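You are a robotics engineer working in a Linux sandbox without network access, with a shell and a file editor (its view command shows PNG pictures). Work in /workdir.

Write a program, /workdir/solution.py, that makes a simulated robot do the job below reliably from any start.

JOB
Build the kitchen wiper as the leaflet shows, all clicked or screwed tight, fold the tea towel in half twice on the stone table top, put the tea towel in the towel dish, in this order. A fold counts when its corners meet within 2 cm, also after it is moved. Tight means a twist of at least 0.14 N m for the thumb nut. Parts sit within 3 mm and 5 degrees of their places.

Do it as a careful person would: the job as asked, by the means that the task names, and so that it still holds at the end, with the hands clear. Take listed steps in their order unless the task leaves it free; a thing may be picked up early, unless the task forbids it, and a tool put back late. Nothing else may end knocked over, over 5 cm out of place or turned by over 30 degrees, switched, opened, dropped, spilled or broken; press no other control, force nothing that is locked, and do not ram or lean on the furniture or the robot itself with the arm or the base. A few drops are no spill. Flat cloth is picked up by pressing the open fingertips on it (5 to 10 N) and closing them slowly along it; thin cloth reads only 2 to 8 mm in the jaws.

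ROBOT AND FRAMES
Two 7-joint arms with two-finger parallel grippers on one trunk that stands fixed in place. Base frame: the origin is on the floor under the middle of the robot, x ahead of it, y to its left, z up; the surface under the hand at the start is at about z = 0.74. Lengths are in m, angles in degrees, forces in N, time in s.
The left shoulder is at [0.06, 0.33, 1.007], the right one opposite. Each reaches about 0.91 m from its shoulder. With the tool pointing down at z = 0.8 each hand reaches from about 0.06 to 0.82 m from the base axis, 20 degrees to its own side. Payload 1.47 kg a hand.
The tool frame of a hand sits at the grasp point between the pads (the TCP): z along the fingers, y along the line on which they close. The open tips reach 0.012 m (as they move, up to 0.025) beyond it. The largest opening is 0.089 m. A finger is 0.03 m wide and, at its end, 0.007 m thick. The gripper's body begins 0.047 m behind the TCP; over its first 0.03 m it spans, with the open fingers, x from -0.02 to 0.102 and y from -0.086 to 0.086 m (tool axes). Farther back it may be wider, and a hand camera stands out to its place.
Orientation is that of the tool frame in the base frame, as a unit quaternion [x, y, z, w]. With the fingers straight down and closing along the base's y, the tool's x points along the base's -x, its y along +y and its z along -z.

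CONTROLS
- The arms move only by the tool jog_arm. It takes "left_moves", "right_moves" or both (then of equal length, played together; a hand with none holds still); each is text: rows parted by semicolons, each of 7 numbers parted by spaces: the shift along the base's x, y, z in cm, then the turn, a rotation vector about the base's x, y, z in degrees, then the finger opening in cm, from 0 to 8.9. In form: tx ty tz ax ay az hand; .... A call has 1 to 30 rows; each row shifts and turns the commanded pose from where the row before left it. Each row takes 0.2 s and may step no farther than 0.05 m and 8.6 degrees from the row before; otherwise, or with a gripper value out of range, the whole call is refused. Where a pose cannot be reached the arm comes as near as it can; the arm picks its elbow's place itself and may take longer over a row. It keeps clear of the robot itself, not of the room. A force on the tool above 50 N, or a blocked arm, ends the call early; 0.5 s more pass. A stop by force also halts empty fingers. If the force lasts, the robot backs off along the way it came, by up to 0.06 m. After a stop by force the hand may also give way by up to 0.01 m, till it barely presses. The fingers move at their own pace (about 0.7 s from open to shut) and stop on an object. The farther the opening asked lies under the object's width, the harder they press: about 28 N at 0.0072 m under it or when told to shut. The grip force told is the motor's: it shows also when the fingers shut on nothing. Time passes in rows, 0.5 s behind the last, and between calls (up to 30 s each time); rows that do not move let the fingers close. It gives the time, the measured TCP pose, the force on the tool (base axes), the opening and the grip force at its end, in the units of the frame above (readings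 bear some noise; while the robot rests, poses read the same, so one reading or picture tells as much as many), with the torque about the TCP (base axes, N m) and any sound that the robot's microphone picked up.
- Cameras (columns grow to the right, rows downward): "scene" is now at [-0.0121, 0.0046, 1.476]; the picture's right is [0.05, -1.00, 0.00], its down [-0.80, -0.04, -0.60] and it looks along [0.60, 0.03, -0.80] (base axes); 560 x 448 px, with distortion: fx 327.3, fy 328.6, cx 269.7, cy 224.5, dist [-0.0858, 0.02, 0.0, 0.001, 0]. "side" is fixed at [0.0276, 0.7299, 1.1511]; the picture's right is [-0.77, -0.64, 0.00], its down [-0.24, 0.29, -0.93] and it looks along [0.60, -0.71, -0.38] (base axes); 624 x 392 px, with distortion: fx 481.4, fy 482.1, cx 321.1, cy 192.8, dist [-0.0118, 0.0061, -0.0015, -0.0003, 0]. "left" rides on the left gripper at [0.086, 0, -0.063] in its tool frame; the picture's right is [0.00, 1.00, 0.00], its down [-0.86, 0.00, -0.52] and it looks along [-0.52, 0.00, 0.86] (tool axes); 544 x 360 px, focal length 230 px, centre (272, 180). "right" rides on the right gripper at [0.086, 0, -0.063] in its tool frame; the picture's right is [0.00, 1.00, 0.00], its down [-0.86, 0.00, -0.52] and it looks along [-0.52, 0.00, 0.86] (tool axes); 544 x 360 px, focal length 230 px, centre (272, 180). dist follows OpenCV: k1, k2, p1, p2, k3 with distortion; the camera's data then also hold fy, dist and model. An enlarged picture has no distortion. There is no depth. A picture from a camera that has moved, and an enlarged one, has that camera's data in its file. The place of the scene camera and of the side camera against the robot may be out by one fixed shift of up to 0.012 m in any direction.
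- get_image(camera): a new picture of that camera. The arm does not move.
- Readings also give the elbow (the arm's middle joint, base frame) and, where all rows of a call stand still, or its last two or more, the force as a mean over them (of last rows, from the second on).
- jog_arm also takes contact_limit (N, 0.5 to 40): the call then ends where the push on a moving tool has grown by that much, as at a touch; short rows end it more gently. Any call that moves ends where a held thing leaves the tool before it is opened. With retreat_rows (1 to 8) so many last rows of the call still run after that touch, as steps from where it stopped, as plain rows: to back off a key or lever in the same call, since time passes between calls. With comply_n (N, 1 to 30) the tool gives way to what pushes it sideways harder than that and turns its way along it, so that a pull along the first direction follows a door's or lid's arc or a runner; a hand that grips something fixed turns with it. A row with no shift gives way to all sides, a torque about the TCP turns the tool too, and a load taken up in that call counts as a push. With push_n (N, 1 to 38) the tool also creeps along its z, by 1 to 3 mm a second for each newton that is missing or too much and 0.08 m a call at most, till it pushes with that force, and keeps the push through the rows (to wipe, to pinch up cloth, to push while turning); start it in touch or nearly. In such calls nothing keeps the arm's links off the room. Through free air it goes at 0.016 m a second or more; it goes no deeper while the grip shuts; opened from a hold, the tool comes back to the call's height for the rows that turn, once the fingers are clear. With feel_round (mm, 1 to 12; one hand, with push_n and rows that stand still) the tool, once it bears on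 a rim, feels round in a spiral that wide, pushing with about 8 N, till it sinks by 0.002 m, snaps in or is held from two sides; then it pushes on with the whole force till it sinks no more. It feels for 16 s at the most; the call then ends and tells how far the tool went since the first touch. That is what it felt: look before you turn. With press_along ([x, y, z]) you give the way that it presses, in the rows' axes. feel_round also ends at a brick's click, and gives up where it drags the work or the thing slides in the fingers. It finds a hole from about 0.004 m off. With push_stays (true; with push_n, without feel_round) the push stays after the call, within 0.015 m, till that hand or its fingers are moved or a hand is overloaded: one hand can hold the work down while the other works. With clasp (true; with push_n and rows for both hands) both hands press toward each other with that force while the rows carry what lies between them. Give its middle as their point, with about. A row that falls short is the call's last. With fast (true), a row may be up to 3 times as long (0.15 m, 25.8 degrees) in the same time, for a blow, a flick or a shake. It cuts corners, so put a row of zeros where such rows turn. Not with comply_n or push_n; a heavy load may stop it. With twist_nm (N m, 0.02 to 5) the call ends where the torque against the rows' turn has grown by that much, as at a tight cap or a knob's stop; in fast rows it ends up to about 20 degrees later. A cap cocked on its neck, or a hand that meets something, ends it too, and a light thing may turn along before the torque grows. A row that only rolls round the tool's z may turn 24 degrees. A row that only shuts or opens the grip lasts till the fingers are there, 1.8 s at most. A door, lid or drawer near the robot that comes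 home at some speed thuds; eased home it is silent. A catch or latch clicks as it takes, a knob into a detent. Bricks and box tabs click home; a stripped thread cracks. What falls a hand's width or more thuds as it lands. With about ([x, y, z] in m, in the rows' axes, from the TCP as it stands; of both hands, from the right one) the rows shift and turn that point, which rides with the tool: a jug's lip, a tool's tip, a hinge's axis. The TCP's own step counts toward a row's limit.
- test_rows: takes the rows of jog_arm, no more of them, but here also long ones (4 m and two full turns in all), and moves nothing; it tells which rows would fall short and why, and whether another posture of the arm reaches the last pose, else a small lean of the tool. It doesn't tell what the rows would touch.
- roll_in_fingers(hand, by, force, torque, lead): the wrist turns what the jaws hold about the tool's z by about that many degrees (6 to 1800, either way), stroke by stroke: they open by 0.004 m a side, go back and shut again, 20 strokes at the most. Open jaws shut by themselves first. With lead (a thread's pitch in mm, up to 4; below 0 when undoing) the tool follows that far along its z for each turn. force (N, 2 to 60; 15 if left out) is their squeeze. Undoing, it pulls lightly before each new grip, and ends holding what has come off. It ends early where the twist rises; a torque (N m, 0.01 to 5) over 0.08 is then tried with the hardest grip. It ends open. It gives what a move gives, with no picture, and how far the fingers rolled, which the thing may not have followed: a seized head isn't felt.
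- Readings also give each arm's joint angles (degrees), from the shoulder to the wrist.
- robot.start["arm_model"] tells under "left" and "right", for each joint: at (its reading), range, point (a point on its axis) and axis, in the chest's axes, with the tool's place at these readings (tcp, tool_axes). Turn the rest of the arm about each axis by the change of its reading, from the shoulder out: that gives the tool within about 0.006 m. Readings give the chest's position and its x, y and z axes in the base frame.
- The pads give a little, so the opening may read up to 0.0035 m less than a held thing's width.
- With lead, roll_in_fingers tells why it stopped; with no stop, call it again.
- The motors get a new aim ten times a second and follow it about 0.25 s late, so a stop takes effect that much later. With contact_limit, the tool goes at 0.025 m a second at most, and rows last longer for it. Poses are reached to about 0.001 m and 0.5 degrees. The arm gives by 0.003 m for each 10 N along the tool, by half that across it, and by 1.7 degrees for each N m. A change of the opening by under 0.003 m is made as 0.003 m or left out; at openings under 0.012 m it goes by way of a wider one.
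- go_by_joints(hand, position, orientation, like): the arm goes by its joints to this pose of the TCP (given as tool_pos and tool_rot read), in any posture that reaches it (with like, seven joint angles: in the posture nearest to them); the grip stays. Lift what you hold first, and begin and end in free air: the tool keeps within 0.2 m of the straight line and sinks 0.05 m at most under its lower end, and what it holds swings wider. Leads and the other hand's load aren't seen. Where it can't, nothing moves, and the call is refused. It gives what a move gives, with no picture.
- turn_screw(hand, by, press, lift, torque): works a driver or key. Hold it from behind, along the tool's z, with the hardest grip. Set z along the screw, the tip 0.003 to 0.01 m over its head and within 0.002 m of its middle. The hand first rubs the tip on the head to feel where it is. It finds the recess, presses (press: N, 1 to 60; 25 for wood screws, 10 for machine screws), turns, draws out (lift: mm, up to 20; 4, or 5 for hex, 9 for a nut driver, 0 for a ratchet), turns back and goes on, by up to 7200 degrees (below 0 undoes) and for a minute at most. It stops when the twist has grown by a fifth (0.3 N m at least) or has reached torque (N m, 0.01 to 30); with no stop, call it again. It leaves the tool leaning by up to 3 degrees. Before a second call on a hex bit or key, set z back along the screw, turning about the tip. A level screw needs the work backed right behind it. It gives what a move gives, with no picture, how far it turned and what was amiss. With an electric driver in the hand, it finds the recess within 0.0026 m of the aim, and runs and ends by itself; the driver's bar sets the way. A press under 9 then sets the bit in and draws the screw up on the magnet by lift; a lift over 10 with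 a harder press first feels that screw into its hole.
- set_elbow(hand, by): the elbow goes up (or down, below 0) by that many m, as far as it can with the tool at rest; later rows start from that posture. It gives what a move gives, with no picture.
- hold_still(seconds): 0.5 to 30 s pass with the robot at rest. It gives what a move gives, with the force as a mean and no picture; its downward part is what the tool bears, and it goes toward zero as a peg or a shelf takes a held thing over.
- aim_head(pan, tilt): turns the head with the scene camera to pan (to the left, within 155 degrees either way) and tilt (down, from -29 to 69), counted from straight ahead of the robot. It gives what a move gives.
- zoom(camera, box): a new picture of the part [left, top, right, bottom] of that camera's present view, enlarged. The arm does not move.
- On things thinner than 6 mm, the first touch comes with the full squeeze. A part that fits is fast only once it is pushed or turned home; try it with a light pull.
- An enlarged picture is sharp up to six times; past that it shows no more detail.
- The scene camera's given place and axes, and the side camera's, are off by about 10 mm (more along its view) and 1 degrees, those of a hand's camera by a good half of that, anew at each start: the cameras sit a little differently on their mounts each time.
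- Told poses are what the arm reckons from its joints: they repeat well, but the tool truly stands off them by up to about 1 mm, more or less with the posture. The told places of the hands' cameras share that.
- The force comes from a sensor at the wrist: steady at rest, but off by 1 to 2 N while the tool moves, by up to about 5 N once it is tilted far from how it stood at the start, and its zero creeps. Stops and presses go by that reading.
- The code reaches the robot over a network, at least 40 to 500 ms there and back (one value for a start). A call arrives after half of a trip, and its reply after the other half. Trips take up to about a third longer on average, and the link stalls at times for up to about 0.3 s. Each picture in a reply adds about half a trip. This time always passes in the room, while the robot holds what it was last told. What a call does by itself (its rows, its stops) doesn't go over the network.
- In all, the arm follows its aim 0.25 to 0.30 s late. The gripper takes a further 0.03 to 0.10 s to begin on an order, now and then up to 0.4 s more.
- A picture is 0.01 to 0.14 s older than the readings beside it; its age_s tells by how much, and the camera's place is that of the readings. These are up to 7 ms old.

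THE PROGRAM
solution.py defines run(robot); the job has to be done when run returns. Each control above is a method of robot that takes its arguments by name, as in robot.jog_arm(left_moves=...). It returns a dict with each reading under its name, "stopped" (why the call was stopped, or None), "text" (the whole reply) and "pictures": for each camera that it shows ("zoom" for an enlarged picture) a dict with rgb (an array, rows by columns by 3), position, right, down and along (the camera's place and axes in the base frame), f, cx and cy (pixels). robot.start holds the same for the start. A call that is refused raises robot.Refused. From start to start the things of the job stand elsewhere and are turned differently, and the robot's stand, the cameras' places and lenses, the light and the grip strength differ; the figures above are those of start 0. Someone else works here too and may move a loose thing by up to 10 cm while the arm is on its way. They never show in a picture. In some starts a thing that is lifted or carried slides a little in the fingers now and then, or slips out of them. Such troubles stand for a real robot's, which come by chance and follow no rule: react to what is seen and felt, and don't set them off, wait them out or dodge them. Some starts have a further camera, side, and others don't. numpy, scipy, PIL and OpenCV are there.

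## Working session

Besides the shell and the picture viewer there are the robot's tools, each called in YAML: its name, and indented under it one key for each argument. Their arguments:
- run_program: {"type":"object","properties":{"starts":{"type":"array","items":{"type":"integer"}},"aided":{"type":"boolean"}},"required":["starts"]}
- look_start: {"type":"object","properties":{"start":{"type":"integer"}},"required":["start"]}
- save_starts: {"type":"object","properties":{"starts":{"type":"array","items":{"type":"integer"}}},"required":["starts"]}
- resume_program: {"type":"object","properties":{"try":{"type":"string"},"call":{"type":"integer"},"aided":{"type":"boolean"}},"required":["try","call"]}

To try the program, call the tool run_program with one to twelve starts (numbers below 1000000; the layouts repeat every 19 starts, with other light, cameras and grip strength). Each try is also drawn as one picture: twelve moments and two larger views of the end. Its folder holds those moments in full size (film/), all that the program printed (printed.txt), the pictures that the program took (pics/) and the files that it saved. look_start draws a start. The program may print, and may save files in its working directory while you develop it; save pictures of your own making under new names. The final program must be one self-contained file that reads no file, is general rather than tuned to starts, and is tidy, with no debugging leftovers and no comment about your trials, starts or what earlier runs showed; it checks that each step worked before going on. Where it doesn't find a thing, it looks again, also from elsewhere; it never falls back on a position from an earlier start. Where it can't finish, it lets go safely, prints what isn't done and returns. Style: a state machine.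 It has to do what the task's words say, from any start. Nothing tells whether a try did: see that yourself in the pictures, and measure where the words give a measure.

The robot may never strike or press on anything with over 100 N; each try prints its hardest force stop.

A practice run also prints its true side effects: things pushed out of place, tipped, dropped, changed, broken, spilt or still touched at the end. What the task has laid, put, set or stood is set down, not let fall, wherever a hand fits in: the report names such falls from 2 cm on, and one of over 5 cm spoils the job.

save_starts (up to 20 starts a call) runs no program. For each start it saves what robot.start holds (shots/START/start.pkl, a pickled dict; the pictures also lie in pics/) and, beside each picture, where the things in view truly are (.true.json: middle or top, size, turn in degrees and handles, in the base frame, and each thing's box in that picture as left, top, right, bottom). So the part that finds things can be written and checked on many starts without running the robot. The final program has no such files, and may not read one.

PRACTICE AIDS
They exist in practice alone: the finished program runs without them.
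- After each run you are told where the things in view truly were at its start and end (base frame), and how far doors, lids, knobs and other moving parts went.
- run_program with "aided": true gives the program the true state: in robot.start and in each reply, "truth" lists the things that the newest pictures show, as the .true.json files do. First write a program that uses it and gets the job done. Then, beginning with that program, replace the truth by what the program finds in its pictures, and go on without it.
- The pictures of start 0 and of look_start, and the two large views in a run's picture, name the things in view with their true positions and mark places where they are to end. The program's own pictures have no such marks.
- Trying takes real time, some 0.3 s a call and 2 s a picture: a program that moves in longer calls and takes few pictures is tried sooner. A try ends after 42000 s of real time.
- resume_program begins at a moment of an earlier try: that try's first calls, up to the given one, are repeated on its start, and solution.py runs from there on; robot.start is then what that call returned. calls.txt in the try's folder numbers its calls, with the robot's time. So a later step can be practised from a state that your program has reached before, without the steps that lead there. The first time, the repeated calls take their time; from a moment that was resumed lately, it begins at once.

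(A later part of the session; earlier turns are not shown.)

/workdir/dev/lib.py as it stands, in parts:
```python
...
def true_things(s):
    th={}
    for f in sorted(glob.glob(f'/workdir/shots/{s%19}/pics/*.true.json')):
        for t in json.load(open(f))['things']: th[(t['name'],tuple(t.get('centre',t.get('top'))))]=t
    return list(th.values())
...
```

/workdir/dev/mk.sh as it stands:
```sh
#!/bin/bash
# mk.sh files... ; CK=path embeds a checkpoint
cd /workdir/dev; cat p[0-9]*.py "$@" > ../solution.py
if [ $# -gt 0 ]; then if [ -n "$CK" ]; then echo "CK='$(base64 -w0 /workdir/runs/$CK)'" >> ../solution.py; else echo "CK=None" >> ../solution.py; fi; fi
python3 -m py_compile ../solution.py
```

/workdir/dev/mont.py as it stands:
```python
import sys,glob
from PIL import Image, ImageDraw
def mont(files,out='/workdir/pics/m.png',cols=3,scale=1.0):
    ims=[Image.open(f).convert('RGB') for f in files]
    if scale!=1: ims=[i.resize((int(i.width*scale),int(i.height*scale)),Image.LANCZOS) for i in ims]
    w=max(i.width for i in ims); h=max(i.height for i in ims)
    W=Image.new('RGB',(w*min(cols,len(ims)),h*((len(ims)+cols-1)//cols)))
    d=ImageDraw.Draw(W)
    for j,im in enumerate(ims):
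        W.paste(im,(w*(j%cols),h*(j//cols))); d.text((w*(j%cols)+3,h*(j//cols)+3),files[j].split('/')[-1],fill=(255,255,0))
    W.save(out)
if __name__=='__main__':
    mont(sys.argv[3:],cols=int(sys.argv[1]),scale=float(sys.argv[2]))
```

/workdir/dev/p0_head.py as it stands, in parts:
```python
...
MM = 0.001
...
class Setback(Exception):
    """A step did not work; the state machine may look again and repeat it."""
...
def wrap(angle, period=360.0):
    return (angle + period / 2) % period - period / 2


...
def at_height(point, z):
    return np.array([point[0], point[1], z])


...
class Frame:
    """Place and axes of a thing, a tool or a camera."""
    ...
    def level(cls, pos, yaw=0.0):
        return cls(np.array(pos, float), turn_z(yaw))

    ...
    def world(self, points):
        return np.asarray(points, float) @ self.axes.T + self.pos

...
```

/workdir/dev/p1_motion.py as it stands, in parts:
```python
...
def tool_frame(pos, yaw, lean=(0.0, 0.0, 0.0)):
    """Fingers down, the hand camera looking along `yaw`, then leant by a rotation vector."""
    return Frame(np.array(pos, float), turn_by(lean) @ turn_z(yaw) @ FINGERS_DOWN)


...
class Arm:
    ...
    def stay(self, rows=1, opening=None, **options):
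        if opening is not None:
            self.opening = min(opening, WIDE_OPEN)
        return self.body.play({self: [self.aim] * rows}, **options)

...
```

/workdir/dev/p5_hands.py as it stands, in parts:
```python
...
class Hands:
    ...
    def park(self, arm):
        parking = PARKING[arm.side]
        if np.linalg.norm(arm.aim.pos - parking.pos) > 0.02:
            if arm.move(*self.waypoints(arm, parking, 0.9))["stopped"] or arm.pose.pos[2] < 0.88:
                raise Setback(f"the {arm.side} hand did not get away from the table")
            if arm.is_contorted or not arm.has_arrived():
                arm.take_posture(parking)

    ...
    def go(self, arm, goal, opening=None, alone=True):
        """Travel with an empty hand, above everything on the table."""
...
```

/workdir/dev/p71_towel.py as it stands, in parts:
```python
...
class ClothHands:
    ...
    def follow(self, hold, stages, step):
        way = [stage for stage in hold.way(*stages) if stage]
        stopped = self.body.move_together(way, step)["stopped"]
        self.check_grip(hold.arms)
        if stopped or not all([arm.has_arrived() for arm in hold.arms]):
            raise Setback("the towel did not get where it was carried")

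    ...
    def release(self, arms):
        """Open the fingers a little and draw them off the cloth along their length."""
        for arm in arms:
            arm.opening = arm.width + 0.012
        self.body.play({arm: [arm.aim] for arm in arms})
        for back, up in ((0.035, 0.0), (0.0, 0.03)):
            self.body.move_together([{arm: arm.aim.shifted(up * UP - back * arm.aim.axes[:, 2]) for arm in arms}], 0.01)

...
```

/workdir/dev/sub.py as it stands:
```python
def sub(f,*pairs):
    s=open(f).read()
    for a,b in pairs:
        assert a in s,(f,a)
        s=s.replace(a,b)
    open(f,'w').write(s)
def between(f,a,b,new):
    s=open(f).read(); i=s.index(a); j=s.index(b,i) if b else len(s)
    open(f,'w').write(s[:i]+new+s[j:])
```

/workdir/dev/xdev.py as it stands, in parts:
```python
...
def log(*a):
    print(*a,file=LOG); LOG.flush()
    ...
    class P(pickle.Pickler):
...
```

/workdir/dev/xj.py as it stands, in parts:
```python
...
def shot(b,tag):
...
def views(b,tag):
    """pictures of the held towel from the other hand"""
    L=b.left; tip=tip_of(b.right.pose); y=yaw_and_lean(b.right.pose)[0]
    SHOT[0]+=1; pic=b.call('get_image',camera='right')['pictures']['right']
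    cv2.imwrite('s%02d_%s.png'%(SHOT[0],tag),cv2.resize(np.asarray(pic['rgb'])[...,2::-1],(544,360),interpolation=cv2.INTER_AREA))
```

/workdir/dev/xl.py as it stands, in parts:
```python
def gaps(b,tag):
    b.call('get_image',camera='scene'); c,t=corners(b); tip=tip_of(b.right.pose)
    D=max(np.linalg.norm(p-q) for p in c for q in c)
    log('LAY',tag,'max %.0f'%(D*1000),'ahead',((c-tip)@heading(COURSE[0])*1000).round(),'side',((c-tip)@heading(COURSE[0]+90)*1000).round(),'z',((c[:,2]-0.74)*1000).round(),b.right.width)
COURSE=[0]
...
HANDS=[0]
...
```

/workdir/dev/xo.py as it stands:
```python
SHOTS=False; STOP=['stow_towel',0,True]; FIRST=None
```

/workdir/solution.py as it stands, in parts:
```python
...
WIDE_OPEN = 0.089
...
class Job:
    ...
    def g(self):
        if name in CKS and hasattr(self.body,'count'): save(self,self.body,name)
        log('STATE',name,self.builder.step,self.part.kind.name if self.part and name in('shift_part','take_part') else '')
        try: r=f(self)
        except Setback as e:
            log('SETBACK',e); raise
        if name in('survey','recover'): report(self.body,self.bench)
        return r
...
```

resume_program:
  try: "051_start6"
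  call: 742
  aided: true

```text
start 6: the program ran to its end; ended at 1334 s after 107 calls; force stops 0; side effects: green towel is still touched; picture: runs/058_start6/film.png
truly, at the start (base frame, m): wiper head middle [0.381, 0.098, 0.757], turned 94.0 degrees; rubber strip middle [0.311, 0.15, 0.746], turned -90.0 degrees; clamp bar middle [0.536, 0.048, 0.744], turned 89.0 degrees; wiper handle middle [0.462, 0.379, 0.754], turned -92.0 degrees; black button middle [0.578, 0.269, 0.745], turned -177.0 degrees; black button middle [0.315, 0.471, 0.745], turned 37.0 degrees; black button middle [0.312, 0.308, 0.745], turned 93.0 degrees; black button middle [0.659, 0.348, 0.745], turned -73.0 degrees; thumb nut middle [0.661, 0.491, 0.746], turned 47.0 degrees; thumb nut middle [0.298, 0.386, 0.746], turned -62.0 degrees; grip pad middle [0.251, 0.221, 0.745], turned -22.0 degrees; grip pad middle [0.521, 0.232, 0.745], turned 87.0 degrees; hanging eyelet middle [0.622, 0.299, 0.749], turned 33.0 degrees; tea towel middle [0.495, -0.135, 0.755], its own corners [[0.447, -0.034, 0.741], [0.415, -0.105, 0.741], [0.559, -0.286, 0.741], [0.616, -0.106, 0.741]], 41% lying open; stone table top top [0.59, 0.0, 0.74], turned -90.0 degrees; towel dish top [0.483, -0.445, 0.744], turned -84.0 degrees
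truly, at the end (base frame, m): wiper head middle [0.377, 0.402, 0.757], turned 179.0 degrees; rubber strip middle [0.377, 0.398, 0.753], turned -1.0 degrees; clamp bar middle [0.377, 0.402, 0.755], turned 179.0 degrees; wiper handle middle [0.378, 0.495, 0.755], turned 0.0 degrees; black button middle [0.445, 0.4, 0.765], turned -128.0 degrees; black button middle [0.485, 0.399, 0.765], turned 45.0 degrees; black button middle [0.309, 0.403, 0.765], turned 159.0 degrees; black button middle [0.269, 0.404, 0.765], turned -45.0 degrees; thumb nut middle [0.401, 0.401, 0.77], turned 77.0 degrees; thumb nut middle [0.353, 0.402, 0.77], turned -17.0 degrees; grip pad middle [0.379, 0.539, 0.769], turned 68.0 degrees; grip pad middle [0.378, 0.503, 0.769], turned 156.0 degrees; hanging eyelet middle [0.379, 0.587, 0.756], turned 102.0 degrees; tea towel middle [0.499, -0.114, 0.745], its own corners [[0.554, -0.021, 0.743], [0.552, -0.021, 0.741], [0.551, -0.028, 0.741], [0.549, -0.038, 0.741]], 25% lying open; stone table top top [0.59, 0.0, 0.74], turned -90.0 degrees; towel dish top [0.483, -0.445, 0.744], turned -84.0 degrees
end
DONE
```

```bash
cd /workdir/dev && grep -e ^LAY -e SETBACK ../runs/058_start6/log.txt | cut -c1-160 | sed 's/\. / /g; s/\.\]/]/g; s/  */ /g; s/ z .*//'
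```

```text
LAY h10 0 max 41 ahead [-120 -132 -150 -158] side [-60 -51 -47 -45]
LAY h10 20 max 42 ahead [-119 -132 -151 -159] side [-62 -53 -51 -48]
LAY h10 40 max 42 ahead [-119 -132 -151 -158] side [-63 -53 -51 -48]
LAY h10 70 max 42 ahead [-119 -131 -150 -158] side [-64 -54 -52 -50]
LAY h10 110 max 43 ahead [-119 -132 -151 -159] side [-62 -53 -50 -48]
LAY h30 0 max 33 ahead [-119 -131 -142 -148] side [-57 -50 -44 -42]
LAY h30 20 max 29 ahead [-134 -145 -156 -160] side [-56 -51 -45 -44]
LAY h30 40 max 29 ahead [-133 -145 -155 -159] side [-59 -53 -47 -46]
LAY h30 70 max 29 ahead [-132 -143 -154 -158] side [-60 -56 -50 -48]
LAY h30 110 max 29 ahead [-134 -145 -156 -159] side [-61 -56 -51 -49]
LAY h30 down max 22 ahead [-146 -157 -163 -164] side [-60 -53 -48 -47]
LAY h70 0 max 33 ahead [ -78 -93 -103 -109] side [-59 -54 -49 -48]
LAY h70 20 max 33 ahead [ -98 -113 -123 -129] side [-59 -53 -48 -46]
LAY h70 40 max 31 ahead [-105 -119 -129 -133] side [-61 -56 -50 -48]
LAY h70 70 max 31 ahead [-108 -121 -131 -136] side [-62 -55 -50 -49]
LAY h70 110 max 30 ahead [-108 -121 -131 -135] side [-63 -57 -52 -51]
LAY h70 down max 22 ahead [-146 -158 -163 -164] side [-61 -55 -49 -48]
LAY h10r 0 max 45 ahead [-159 -160 -125 -115] side [56 53 50 51]
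LAY h10r 20 max 46 ahead [-160 -161 -126 -115] side [52 49 47 48]
LAY h10r 40 max 45 ahead [-159 -160 -127 -116] side [53 50 47 48]
LAY h10r 70 max 45 ahead [-160 -161 -126 -116] side [52 49 47 47]
LAY h10r 110 max 45 ahead [-160 -161 -126 -116] side [51 48 46 46]
LAY h30r 0 max 52 ahead [-152 -123 -113 -100] side [56 53 55 53]
LAY h30r 20 max 54 ahead [-154 -155 -114 -101] side [56 52 54 52]
LAY h30r 40 max 55 ahead [-156 -157 -115 -102] side [56 52 54 52]
LAY h30r 70 max 55 ahead [-156 -157 -115 -102] side [56 51 54 52]
LAY h30r 110 max 54 ahead [-154 -155 -114 -101] side [56 52 54 53]
LAY h30r down max 52 ahead [-162 -163 -124 -111] side [55 51 53 51]
LAY h120r 0 max 47 ahead [-55 -33 -26 -11] side [62 51 53 46]
LAY h120r 20 max 48 ahead [-76 -52 -46 -31] side [61 53 55 48]
LAY h120r 40 max 22 ahead [-68 -66 -58 -49] side [62 58 56 53]
LAY h120r 70 max 22 ahead [-75 -72 -65 -55] side [64 60 59 55]
LAY h120r 110 max 22 ahead [-81 -78 -70 -61] side [65 61 60 55]
LAY h120r down max 18 ahead [-163 -163 -157 -147] side [54 52 51 49]
SETBACK end
```

```bash
cd /workdir/dev
python3 - <<'E'
from sub import *
between('xl.py','HANDS=[0]','ClothHands.hang','''HANDS=[0]
VAR=[('h10',10,0),('h25',25,0),('h10t30',10,30),('h60',60,0),('h10',10,0)]
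def exp(self,lay):
    hold=lay.hold; b=self.body; l=lay.lift; l[1][2]=l[2][2]=0.96; self.follow(hold,l,0.025); HANDS[0]=self.hands; line=lay.line+88; xf=self.bench.front-0.01
    st=lambda x,y,d,t=0,c=0:np.array([x,y,0.74+d*MM,line+c,0,t*np.sign(wrap(line))])
    now=l[2]
    for name,h,t in VAR:
        COURSE[0]=0; up=now.copy(); up[2]=0.96; up[5]=0
        self.follow(hold,[up,st(xf-0.03,-0.1,220),st(xf-0.03,-0.1,h,t)],0.025); b.right.stay(5); gaps(b,name+' hang')
        if name=='h25': shot(b,'hang')
        now=st(xf+0.2,-0.1,h,t); self.follow(hold,[now],0.012); gaps(b,name+' in')
        if h>10: now=st(xf+0.2+0.6*(h-7)*MM,-0.1,7,t); self.follow(hold,[now],0.012); gaps(b,name+' down')
    shot(b,'laid')
    d=self.bench.dish.frame; ax=wrap(d.yaw,180); log('LAY dish',d.pos,ax,xf)
    D=Frame.level(d.pos,ax+180); P=lambda a,s,z,c:st(*D.world([a,s,0])[:2],z,0,c)
    for p in [st(0.53,-0.1,15,0,0),st(0.60,-0.14,15,0,-45),st(0.62,-0.21,15,0,-90),P(-0.12,-0.17,30,-110),P(-0.08,-0.10,48,-125),P(-0.03,-0.04,48,-140),P(0.03,0,30,-165),P(0.085,0.01,11,ax-180)]:
        COURSE[0]=p[3]-line; self.follow(hold,[p],0.012); gaps(b,'way %d'%COURSE[0])
        if COURSE[0] in(-90,-140): shot(b,'way')
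    shot(b,'in'); self.release([b.right]); gaps(b,'free'); self.hands.park(b.right)
    self.hands.go(b.right,tool_frame(at_height(d.pos,0.95),0),WIDE_OPEN); views(b,'dish')
    raise Setback('end')
''')
E
echo "SHOTS='scene'; STOP=['stow_towel',0,True]; FIRST=None" > xo.py; CK=051_start6/ck0742.pkl ./mk.sh xdev.py xj.py xl.py xo.py
```

```text
(no output)
```

resume_program:
  try: "051_start6"
  call: 742
  aided: true

```text
start 6: the program ran to its end; ended at 1319 s after 98 calls; force stops 0; side effects: none; picture: runs/059_start6/film.png
truly, at the start (base frame, m): wiper head middle [0.381, 0.098, 0.757], turned 94.0 degrees; rubber strip middle [0.311, 0.15, 0.746], turned -90.0 degrees; clamp bar middle [0.536, 0.048, 0.744], turned 89.0 degrees; wiper handle middle [0.462, 0.379, 0.754], turned -92.0 degrees; black button middle [0.578, 0.269, 0.745], turned -177.0 degrees; black button middle [0.315, 0.471, 0.745], turned 37.0 degrees; black button middle [0.312, 0.308, 0.745], turned 93.0 degrees; black button middle [0.659, 0.348, 0.745], turned -73.0 degrees; thumb nut middle [0.661, 0.491, 0.746], turned 47.0 degrees; thumb nut middle [0.298, 0.386, 0.746], turned -62.0 degrees; grip pad middle [0.251, 0.221, 0.745], turned -22.0 degrees; grip pad middle [0.521, 0.232, 0.745], turned 87.0 degrees; hanging eyelet middle [0.622, 0.299, 0.749], turned 33.0 degrees; tea towel middle [0.495, -0.135, 0.755], its own corners [[0.447, -0.034, 0.741], [0.415, -0.105, 0.741], [0.559, -0.286, 0.741], [0.616, -0.106, 0.741]], 41% lying open; stone table top top [0.59, 0.0, 0.74], turned -90.0 degrees; towel dish top [0.483, -0.445, 0.744], turned -84.0 degrees
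truly, at the end (base frame, m): wiper head middle [0.377, 0.402, 0.757], turned 179.0 degrees; rubber strip middle [0.377, 0.398, 0.753], turned -1.0 degrees; clamp bar middle [0.377, 0.402, 0.755], turned 179.0 degrees; wiper handle middle [0.378, 0.495, 0.755], turned 0.0 degrees; black button middle [0.445, 0.4, 0.765], turned -128.0 degrees; black button middle [0.485, 0.399, 0.765], turned 45.0 degrees; black button middle [0.309, 0.403, 0.765], turned 159.0 degrees; black button middle [0.269, 0.404, 0.765], turned -45.0 degrees; thumb nut middle [0.401, 0.401, 0.77], turned 77.0 degrees; thumb nut middle [0.353, 0.402, 0.77], turned -17.0 degrees; grip pad middle [0.379, 0.539, 0.769], turned 68.0 degrees; grip pad middle [0.378, 0.503, 0.769], turned 156.0 degrees; hanging eyelet middle [0.379, 0.587, 0.756], turned 102.0 degrees; tea towel middle [0.471, -0.45, 0.748], its own corners [[0.571, -0.492, 0.751], [0.571, -0.49, 0.75], [0.564, -0.486, 0.746], [0.563, -0.483, 0.745]], 27% lying open; stone table top top [0.59, 0.0, 0.74], turned -90.0 degrees; towel dish top [0.475, -0.46, 0.744], turned -86.0 degrees
end
DONE
```

```bash
cd /workdir/dev && grep -e ^LAY -e SETBACK ../runs/059_start6/log.txt | cut -c1-160 | sed 's/\. / /g; s/\.\]/]/g; s/  */ /g'; python3 mont.py 3 1 ../runs/059_start6/s0[4-9]*.png
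```

```text
LAY h10 hang max 19 ahead [-6 -1 9 12] side [54 48 48 48] z [-154 -158 -156 -153] 0.0041
LAY h10 in max 17 ahead [-163 -163 -157 -157] side [49 48 39 34] z [6 5 2 1] 0.0041
LAY h25 hang max 15 ahead [-4 -3 8 9] side [56 46 48 49] z [-139 -146 -143 -143] 0.0035
LAY h25 in max 14 ahead [-155 -156 -150 -148] side [55 54 49 45] z [7 5 2 1] 0.0035
LAY h25 down max 14 ahead [-164 -164 -158 -157] side [53 52 46 42] z [7 5 2 1] 0.0041
LAY h10t30 hang max 19 ahead [-10 -8 3 4] side [56 46 50 46] z [-147 -157 -155 -156] 0.0035
LAY h10t30 in max 9 ahead [-162 -163 -160 -161] side [56 54 51 49] z [7 6 2 1] 0.0035
LAY h60 hang max 17 ahead [-4 -2 9 11] side [58 47 48 50] z [-103 -112 -109 -107] 0.0035
LAY h60 in max 11 ahead [-137 -137 -133 -128] side [57 55 52 54] z [6 5 2 1] 0.0035
LAY h60 down max 10 ahead [-162 -162 -158 -154] side [52 51 48 50] z [6 5 2 1] 0.0043
LAY h10 hang max 14 ahead [-5 -4 6 7] side [56 44 50 49] z [-154 -161 -159 -158] 0.0035
LAY h10 in max 10 ahead [-162 -161 -158 -159] side [55 53 50 48] z [7 5 2 1] 0.0041
LAY dish [ 0.4848 -0.4454 0.74 ] 5.982054761757354 0.23399999999999999
LAY way 0 max 10 ahead [-160 -160 -156 -157] side [51 49 46 44] z [7 5 2 1] 0.0035
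LAY way -45 max 10 ahead [-161 -159 -156 -157] side [45 44 40 38] z [6 5 2 1] 0.0035
LAY way -90 max 9 ahead [-160 -159 -156 -156] side [44 43 40 38] z [6 5 2 1] 0.0035
LAY way -110 max 10 ahead [-151 -150 -147 -147] side [49 47 44 41] z [6 5 2 1] 0.0035
LAY way -125 max 9 ahead [-148 -146 -143 -142] side [38 38 35 32] z [6 5 2 1] 0.0035
LAY way -140 max 12 ahead [-147 -144 -138 -138] side [49 50 46 43] z [5 4 2 1] 0.0035
LAY way -165 max 20 ahead [-145 -145 -144 -144] side [27 23 18 14] z [32 29 19 16] 0.0035
LAY way -174 max 13 ahead [-165 -164 -158 -157] side [45 43 39 36] z [11 10 6 5] 0.0041
LAY free max 13 ahead [-166 -166 -160 -159] side [46 44 39 36] z [11 10 6 5] 0.0157
SETBACK end
```

View /workdir/pics/m.png

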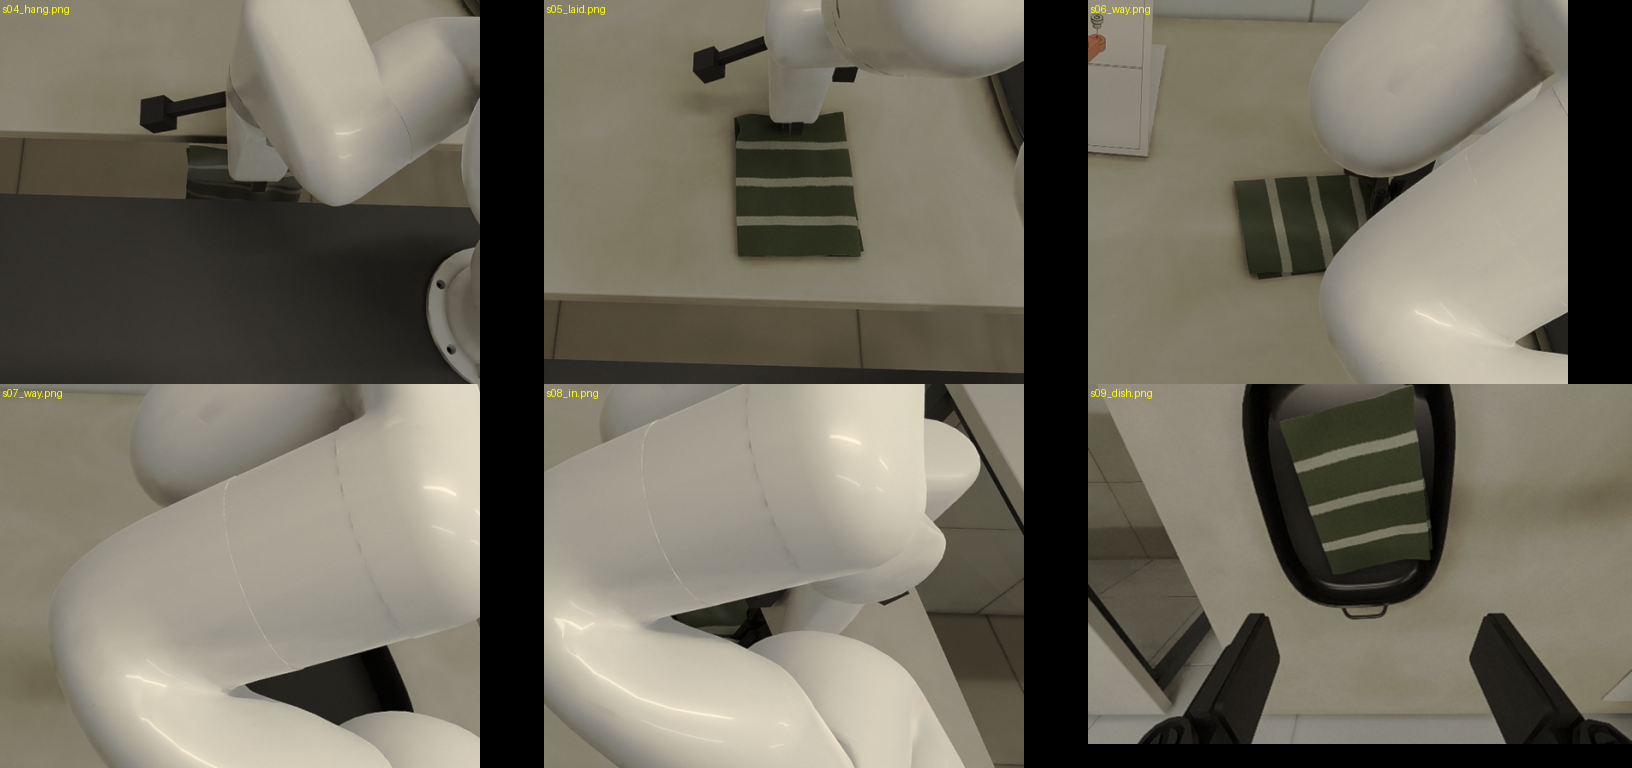

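```bash
cd /workdir/dev
grep -B1 -A0 -e "^LAY way" ../runs/059_start6/log.txt | grep -v "^--" > /dev/null; grep "jog_" ../runs/059_start6/log.txt | tail -16 | head -11 | cut -c1-130; python3 - <<'E'
from lib import *
for s in range(19):
    T=true_things(s); g=lambda n:[t for t in T if n in t['name']][0]
    t=g('stone'); d=g('dish'); xf=t['top'][0]-0.35
    print(s,t['yaw'],round(xf,3),d['top'][:2],round(d['top'][0]-xf,3),round(wrap(d['yaw']+90,180)),end=' | ')
E
```

```text
803 t1278.8 jog_ r 6  [ 0.2029 -0.1012  0.7733] y-90.3 l0.1 F [-0.3  0.   0.4] Tz 0.03 g 0.0035 27.6 
804 t1280.4 jog_ r 5  [ 0.2027 -0.1013  0.7734] y-90.3 l0.1 F [-0.1 -0.1  0.4] Tz 0.02 g 0.0035 28.4 
806 t1285.3 jog_ r 20  [ 0.4336 -0.1014  0.7756] y-90.3 l0.1 F [-0.8 -0.1  4.3] Tz 0.01 g 0.0041 28.3 
810 t1288.6 jog_ r 9  [ 0.5287 -0.1014  0.7786] y-90.3 l0.1 F [-0.5 -0.1  2.1] Tz 0.02 g 0.0035 28.0 
812 t1290.9 jog_ r 7  [ 0.5996 -0.1418  0.779 ] y-135.1 l0.3 F [-0.3  0.2  2.2] Tz 0.06 g 0.0035 28.3 
814 t1293.2 jog_ r 7  [ 0.62   -0.211   0.7787] y179.8 l0.3 F [-0.1  0.4  2.2] Tz 0.06 g 0.0035 27.9 
818 t1295.8 jog_ r 6  [ 0.5862 -0.2639  0.7928] y159.8 l0.2 F [ 0.3 -0.2  0.4] Tz 0.07 g 0.0035 28.0 
820 t1298.1 jog_ r 7  [ 0.554  -0.3381  0.812 ] y144.7 l0.3 F [ 0.1 -0.3  0.3] Tz 0.06 g 0.0035 27.8 
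822 t1300.5 jog_ r 7  [ 0.5106 -0.4019  0.8121] y129.5 l0.3 F [0.2 0.  0.5] Tz 0.06 g 0.0035 27.7 
826 t1303.3 jog_ r 7  [ 0.4553 -0.4488  0.7946] y104.5 l0.0 F [ 0.2 -0.1  0.6] Tz 0.06 g 0.0035 27.4 
828 t1305.2 jog_ r 5  [ 0.403  -0.4639  0.7788] y95.8 l0.3 F [1.7 0.3 7.1] Tz 0.02 g 0.0041 28.1 
0 -90.0 0.34 [0.526, -0.503] 0.186 -9 | 1 -90.0 0.44 [0.683, -0.496] 0.243 2 | 2 -90.0 0.34 [0.607, -0.492] 0.267 -14 | 3 -90.0 0.29 [0.527, -0.444] 0.237 -8 | 4 -90.0 0.39 [0.697, -0.456] 0.307 -16 | 5 -90.0 0.29 [0.6, -0.483] 0.31 1 | 6 -90.0 0.24 [0.483, -0.445] 0.243 6 | 7 -90.0 0.34 [0.607, -0.598] 0.267 9 | 8 -90.0 0.34 [0.633, -0.375] 0.293 -9 | 9 -90.0 0.39 [0.63, -0.602] 0.24 16 | 10 -90.0 0.34 [0.664, -0.504] 0.324 -14 | 11 -90.0 0.24 [0.476, -0.46] 0.236 -20 | 12 -90.0 0.34 [0.555, -0.493] 0.215 4 | 13 -90.0 0.39 [0.592, -0.456] 0.202 -2 | 14 -90.0 0.39 [0.616, -0.408] 0.226 -5 | 15 -90.0 0.29 [0.515, -0.453] 0.225 -17 | 16 -90.0 0.29 [0.495, -0.45] 0.205 -21 | 17 -90.0 0.39 [0.659, -0.486] 0.269 13 | 18 -90.0 0.29 [0.569, -0.433] 0.279 -3 | 
```

```bash
cd /workdir; ls; ls dev; wc -l dev/p*.py
```

```text
__pycache__
dev
pics
runs
shots
solution.py
start0
g1.pkl
g2.pkl
geo.pkl
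geo1.py
geo2.py
geo3.py
geo4.py
kin.py
lg.sh
lib.py
mk.sh
mont.py
p0_head.py
p1_motion.py
p2_vision.py
p3_parts.py
p4_bench.py
p5_hands.py
p6_wiper.py
p70_cloth.py
p71_towel.py
p72_fold.py
p8_survey.py
p9_job.py
res.sh
sub.py
t_a.py
t_b.py
t_c.py
t_cl.py
t_d.py
t_det.py
t_dish.py
t_e.py
t_env.py
t_f.py
t_ff.py
t_g.py
t_h.py
t_h2.py
t_i.py
t_j.py
t_k.py
t_lay.py
t_site.py
t_tw0.py
t_tw1.py
x1.py
x2.py
x3.py
x4.py
x5.py
x6.py
x7.py
x8.py
x_base.py
xdev.py
xe.py
xh.py
xj.py
xl.py
xo.py
xt.py
   101 dev/p0_head.py
   250 dev/p1_motion.py
   248 dev/p2_vision.py
   410 dev/p3_parts.py
   209 dev/p4_bench.py
   250 dev/p5_hands.py
   331 dev/p6_wiper.py
   137 dev/p70_cloth.py
   326 dev/p71_towel.py
   223 dev/p72_fold.py
    79 dev/p8_survey.py
   189 dev/p9_job.py
  2753 total
```

```bash
cd /workdir/dev; cat p70_cloth.py
```

```text
# ---------------------------------------------------------------- seeing the tea towel

TOWEL_WIDTH, TOWEL_LENGTH = 0.253, 0.358
CLOTH_Z = TABLE_Z + MM


def left_of(direction):
    return np.cross(UP, direction)


def fitted_line(points):
    """A point and the direction of the line along most of the points, and how far they stray from it."""
    x, y, *middle = cv2.fitLine((points[:, :2] / MM).astype(np.float32), cv2.DIST_HUBER, 0.7, 0.01, 0.01)[:, 0]
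    point, direction = at_height(np.array(middle) * MM, CLOTH_Z), np.array([x, y, 0.0])
    direction *= np.sign(direction @ (points[-1] - points[0]))
    return point, direction, np.sqrt(np.mean(((points - point) @ left_of(direction)) ** 2))


def crossing(point, direction, other_point, other_direction):
    normal = left_of(other_direction)
    return point + direction * ((other_point - point) @ normal) / (direction @ normal)


@dataclass(eq=False)
class Corner:
    """A corner of the towel and the directions in which the short and the long edge leave it.

    `index` is its place on the outline, and `way` is 1 if the short edge follows it there, else -1.
    """

    pos: np.ndarray
    short: np.ndarray
    long: np.ndarray
    index: int
    way: int
    merit: float


@dataclass
class Edge:
    """An edge of the towel that runs along the outline from one free corner to the next."""

    ends: tuple
    is_short: bool
    seen_length: float

    @property
    def length(self):
        return TOWEL_WIDTH if self.is_short else TOWEL_LENGTH

    @property
    def depth(self):
        """How far the towel reaches back from this edge."""
        return TOWEL_WIDTH + TOWEL_LENGTH - self.length

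    @property
    def middle(self):
        return (self.ends[0].pos + self.ends[1].pos) / 2

    @property
    def chord(self):
        return self.ends[1].pos - self.ends[0].pos


class Cloth:
    """The towel as seen from above: its outline, a point each mm and anticlockwise, and its free corners."""

    def __init__(self, plan, mask):
        self.plan, self.mask = plan, mask
        self.points = plan.points(mask)
        self.middle, self.area = self.points.mean(axis=0), len(self.points) * plan.step ** 2
        contour = cv2.findContours(mask.astype(np.uint8), cv2.RETR_EXTERNAL, cv2.CHAIN_APPROX_NONE)[0][0][:, 0]
        outline = ndimage.gaussian_filter1d(np.array([plan.point(*pixel) for pixel in contour]), 1.2, 0, mode="wrap")
        if np.cross(outline, np.roll(outline, -1, axis=0))[:, 2].sum() < 0:
            outline = outline[::-1]
        marks = np.cumsum(np.linalg.norm(outline - np.roll(outline, 1, axis=0), axis=1))
        self.outline = np.stack([np.interp(np.arange(0, marks[-1], MM), marks, axis, period=marks[-1])
                                 for axis in outline.T], axis=1)
        self.green = plan.mask("green") & mask
        self.stripes = ndimage.binary_erosion(mask, iterations=2) & ~self.green
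        self.corners = self.find_corners()
        self.edges = self.find_edges()

    @property
    def lies_open(self):
        return self.area / (TOWEL_WIDTH * TOWEL_LENGTH)

    def along(self, index, first, last):
        """The outline from so many mm after a place on it to so many; below 0 is before it."""
        steps = np.arange(first, last, 1 if last > first else -1)
        return self.outline[(index + steps) % len(self.outline)]

    def find_corners(self):
        before, after = (np.roll(self.outline, shift, axis=0) - self.outline for shift in (18, -18))
        angles = np.degrees(np.arctan2(np.cross(after, before)[:, 2], (after * before).sum(axis=1))) % 360
        sharpest = (angles < 128) & (angles == ndimage.minimum_filter1d(angles, 41, mode="wrap"))
        corners = [max((self.corner_at(index, way) for way in (1, -1)), key=lambda corner: corner.merit)
                   for index in np.flatnonzero(sharpest)]
        return [corner for corner in corners if corner.merit > 0.3]

    def corner_at(self, index, way):
        """A real corner is square and green, and has a stripe a little way from its short edge."""
        short_point, short, short_stray = fitted_line(self.along(index, 6 * way, 42 * way))
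        long_point, long, long_stray = fitted_line(self.along(index, -6 * way, -42 * way))
        skew = abs(short @ long)
        pos = crossing(short_point, short, long_point, long) if skew < 0.8 else self.outline[index]
        grid = pos + np.arange(6, 40)[:, None, None] * MM * short + np.arange(4, 52)[:, None] * MM * long
        green = self.plan.sample(self.green, grid[:, :18]).mean()
        stripe = self.plan.sample(self.stripes, grid[:, 22:]).mean(axis=0).max()
        merit = green ** 2 * stripe * math.exp(-(skew / 0.65) ** 2 - (short_stray ** 2 + long_stray ** 2) / 0.003 ** 2)
        return Corner(pos, short, long, index, way, merit)

    def find_edges(self):
        edges = []
        for first, second in zip(self.corners, self.corners[1:] + self.corners[:1]):
            way = np.vstack([first.pos, self.along(first.index, 20, (second.index - first.index) % len(self.outline) - 10)[::20], second.pos])
            edge = Edge((first, second), first.way == 1, np.linalg.norm(np.diff(way, axis=0), axis=1).sum())
            if first.way != second.way and 0.6 < edge.seen_length / edge.length < 1.15:
                edges.append(edge)
        return edges

    def border(self, point, direction):
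        """Where the way from a point on the towel leaves it."""
        way = point + np.arange(0, 0.4, MM / 2)[:, None] * direction
        return way[np.argmin(self.plan.sample(self.mask, way))]

    def box(self, side):
        """The corners of the four straight lines round a folded towel, anticlockwise from the ends of one side."""
        middle, _, angle = cv2.minAreaRect((self.outline[:, :2] / MM).astype(np.float32))
        lines = []
        for turn in (-90, 0, 90, 180):
            outwards = heading(side + wrap(angle - side, 90) + turn)
            out, along = ((self.outline - at_height(middle, 0) * MM) @ axis for axis in (outwards, left_of(outwards)))
            lines.append(fitted_line(self.outline[(out > 0) & (abs(along) < 0.75 * abs(along).max())])[:2])
        return np.array([crossing(*line, *next_line) for line, next_line in zip(lines, lines[1:] + lines[:1])])
```

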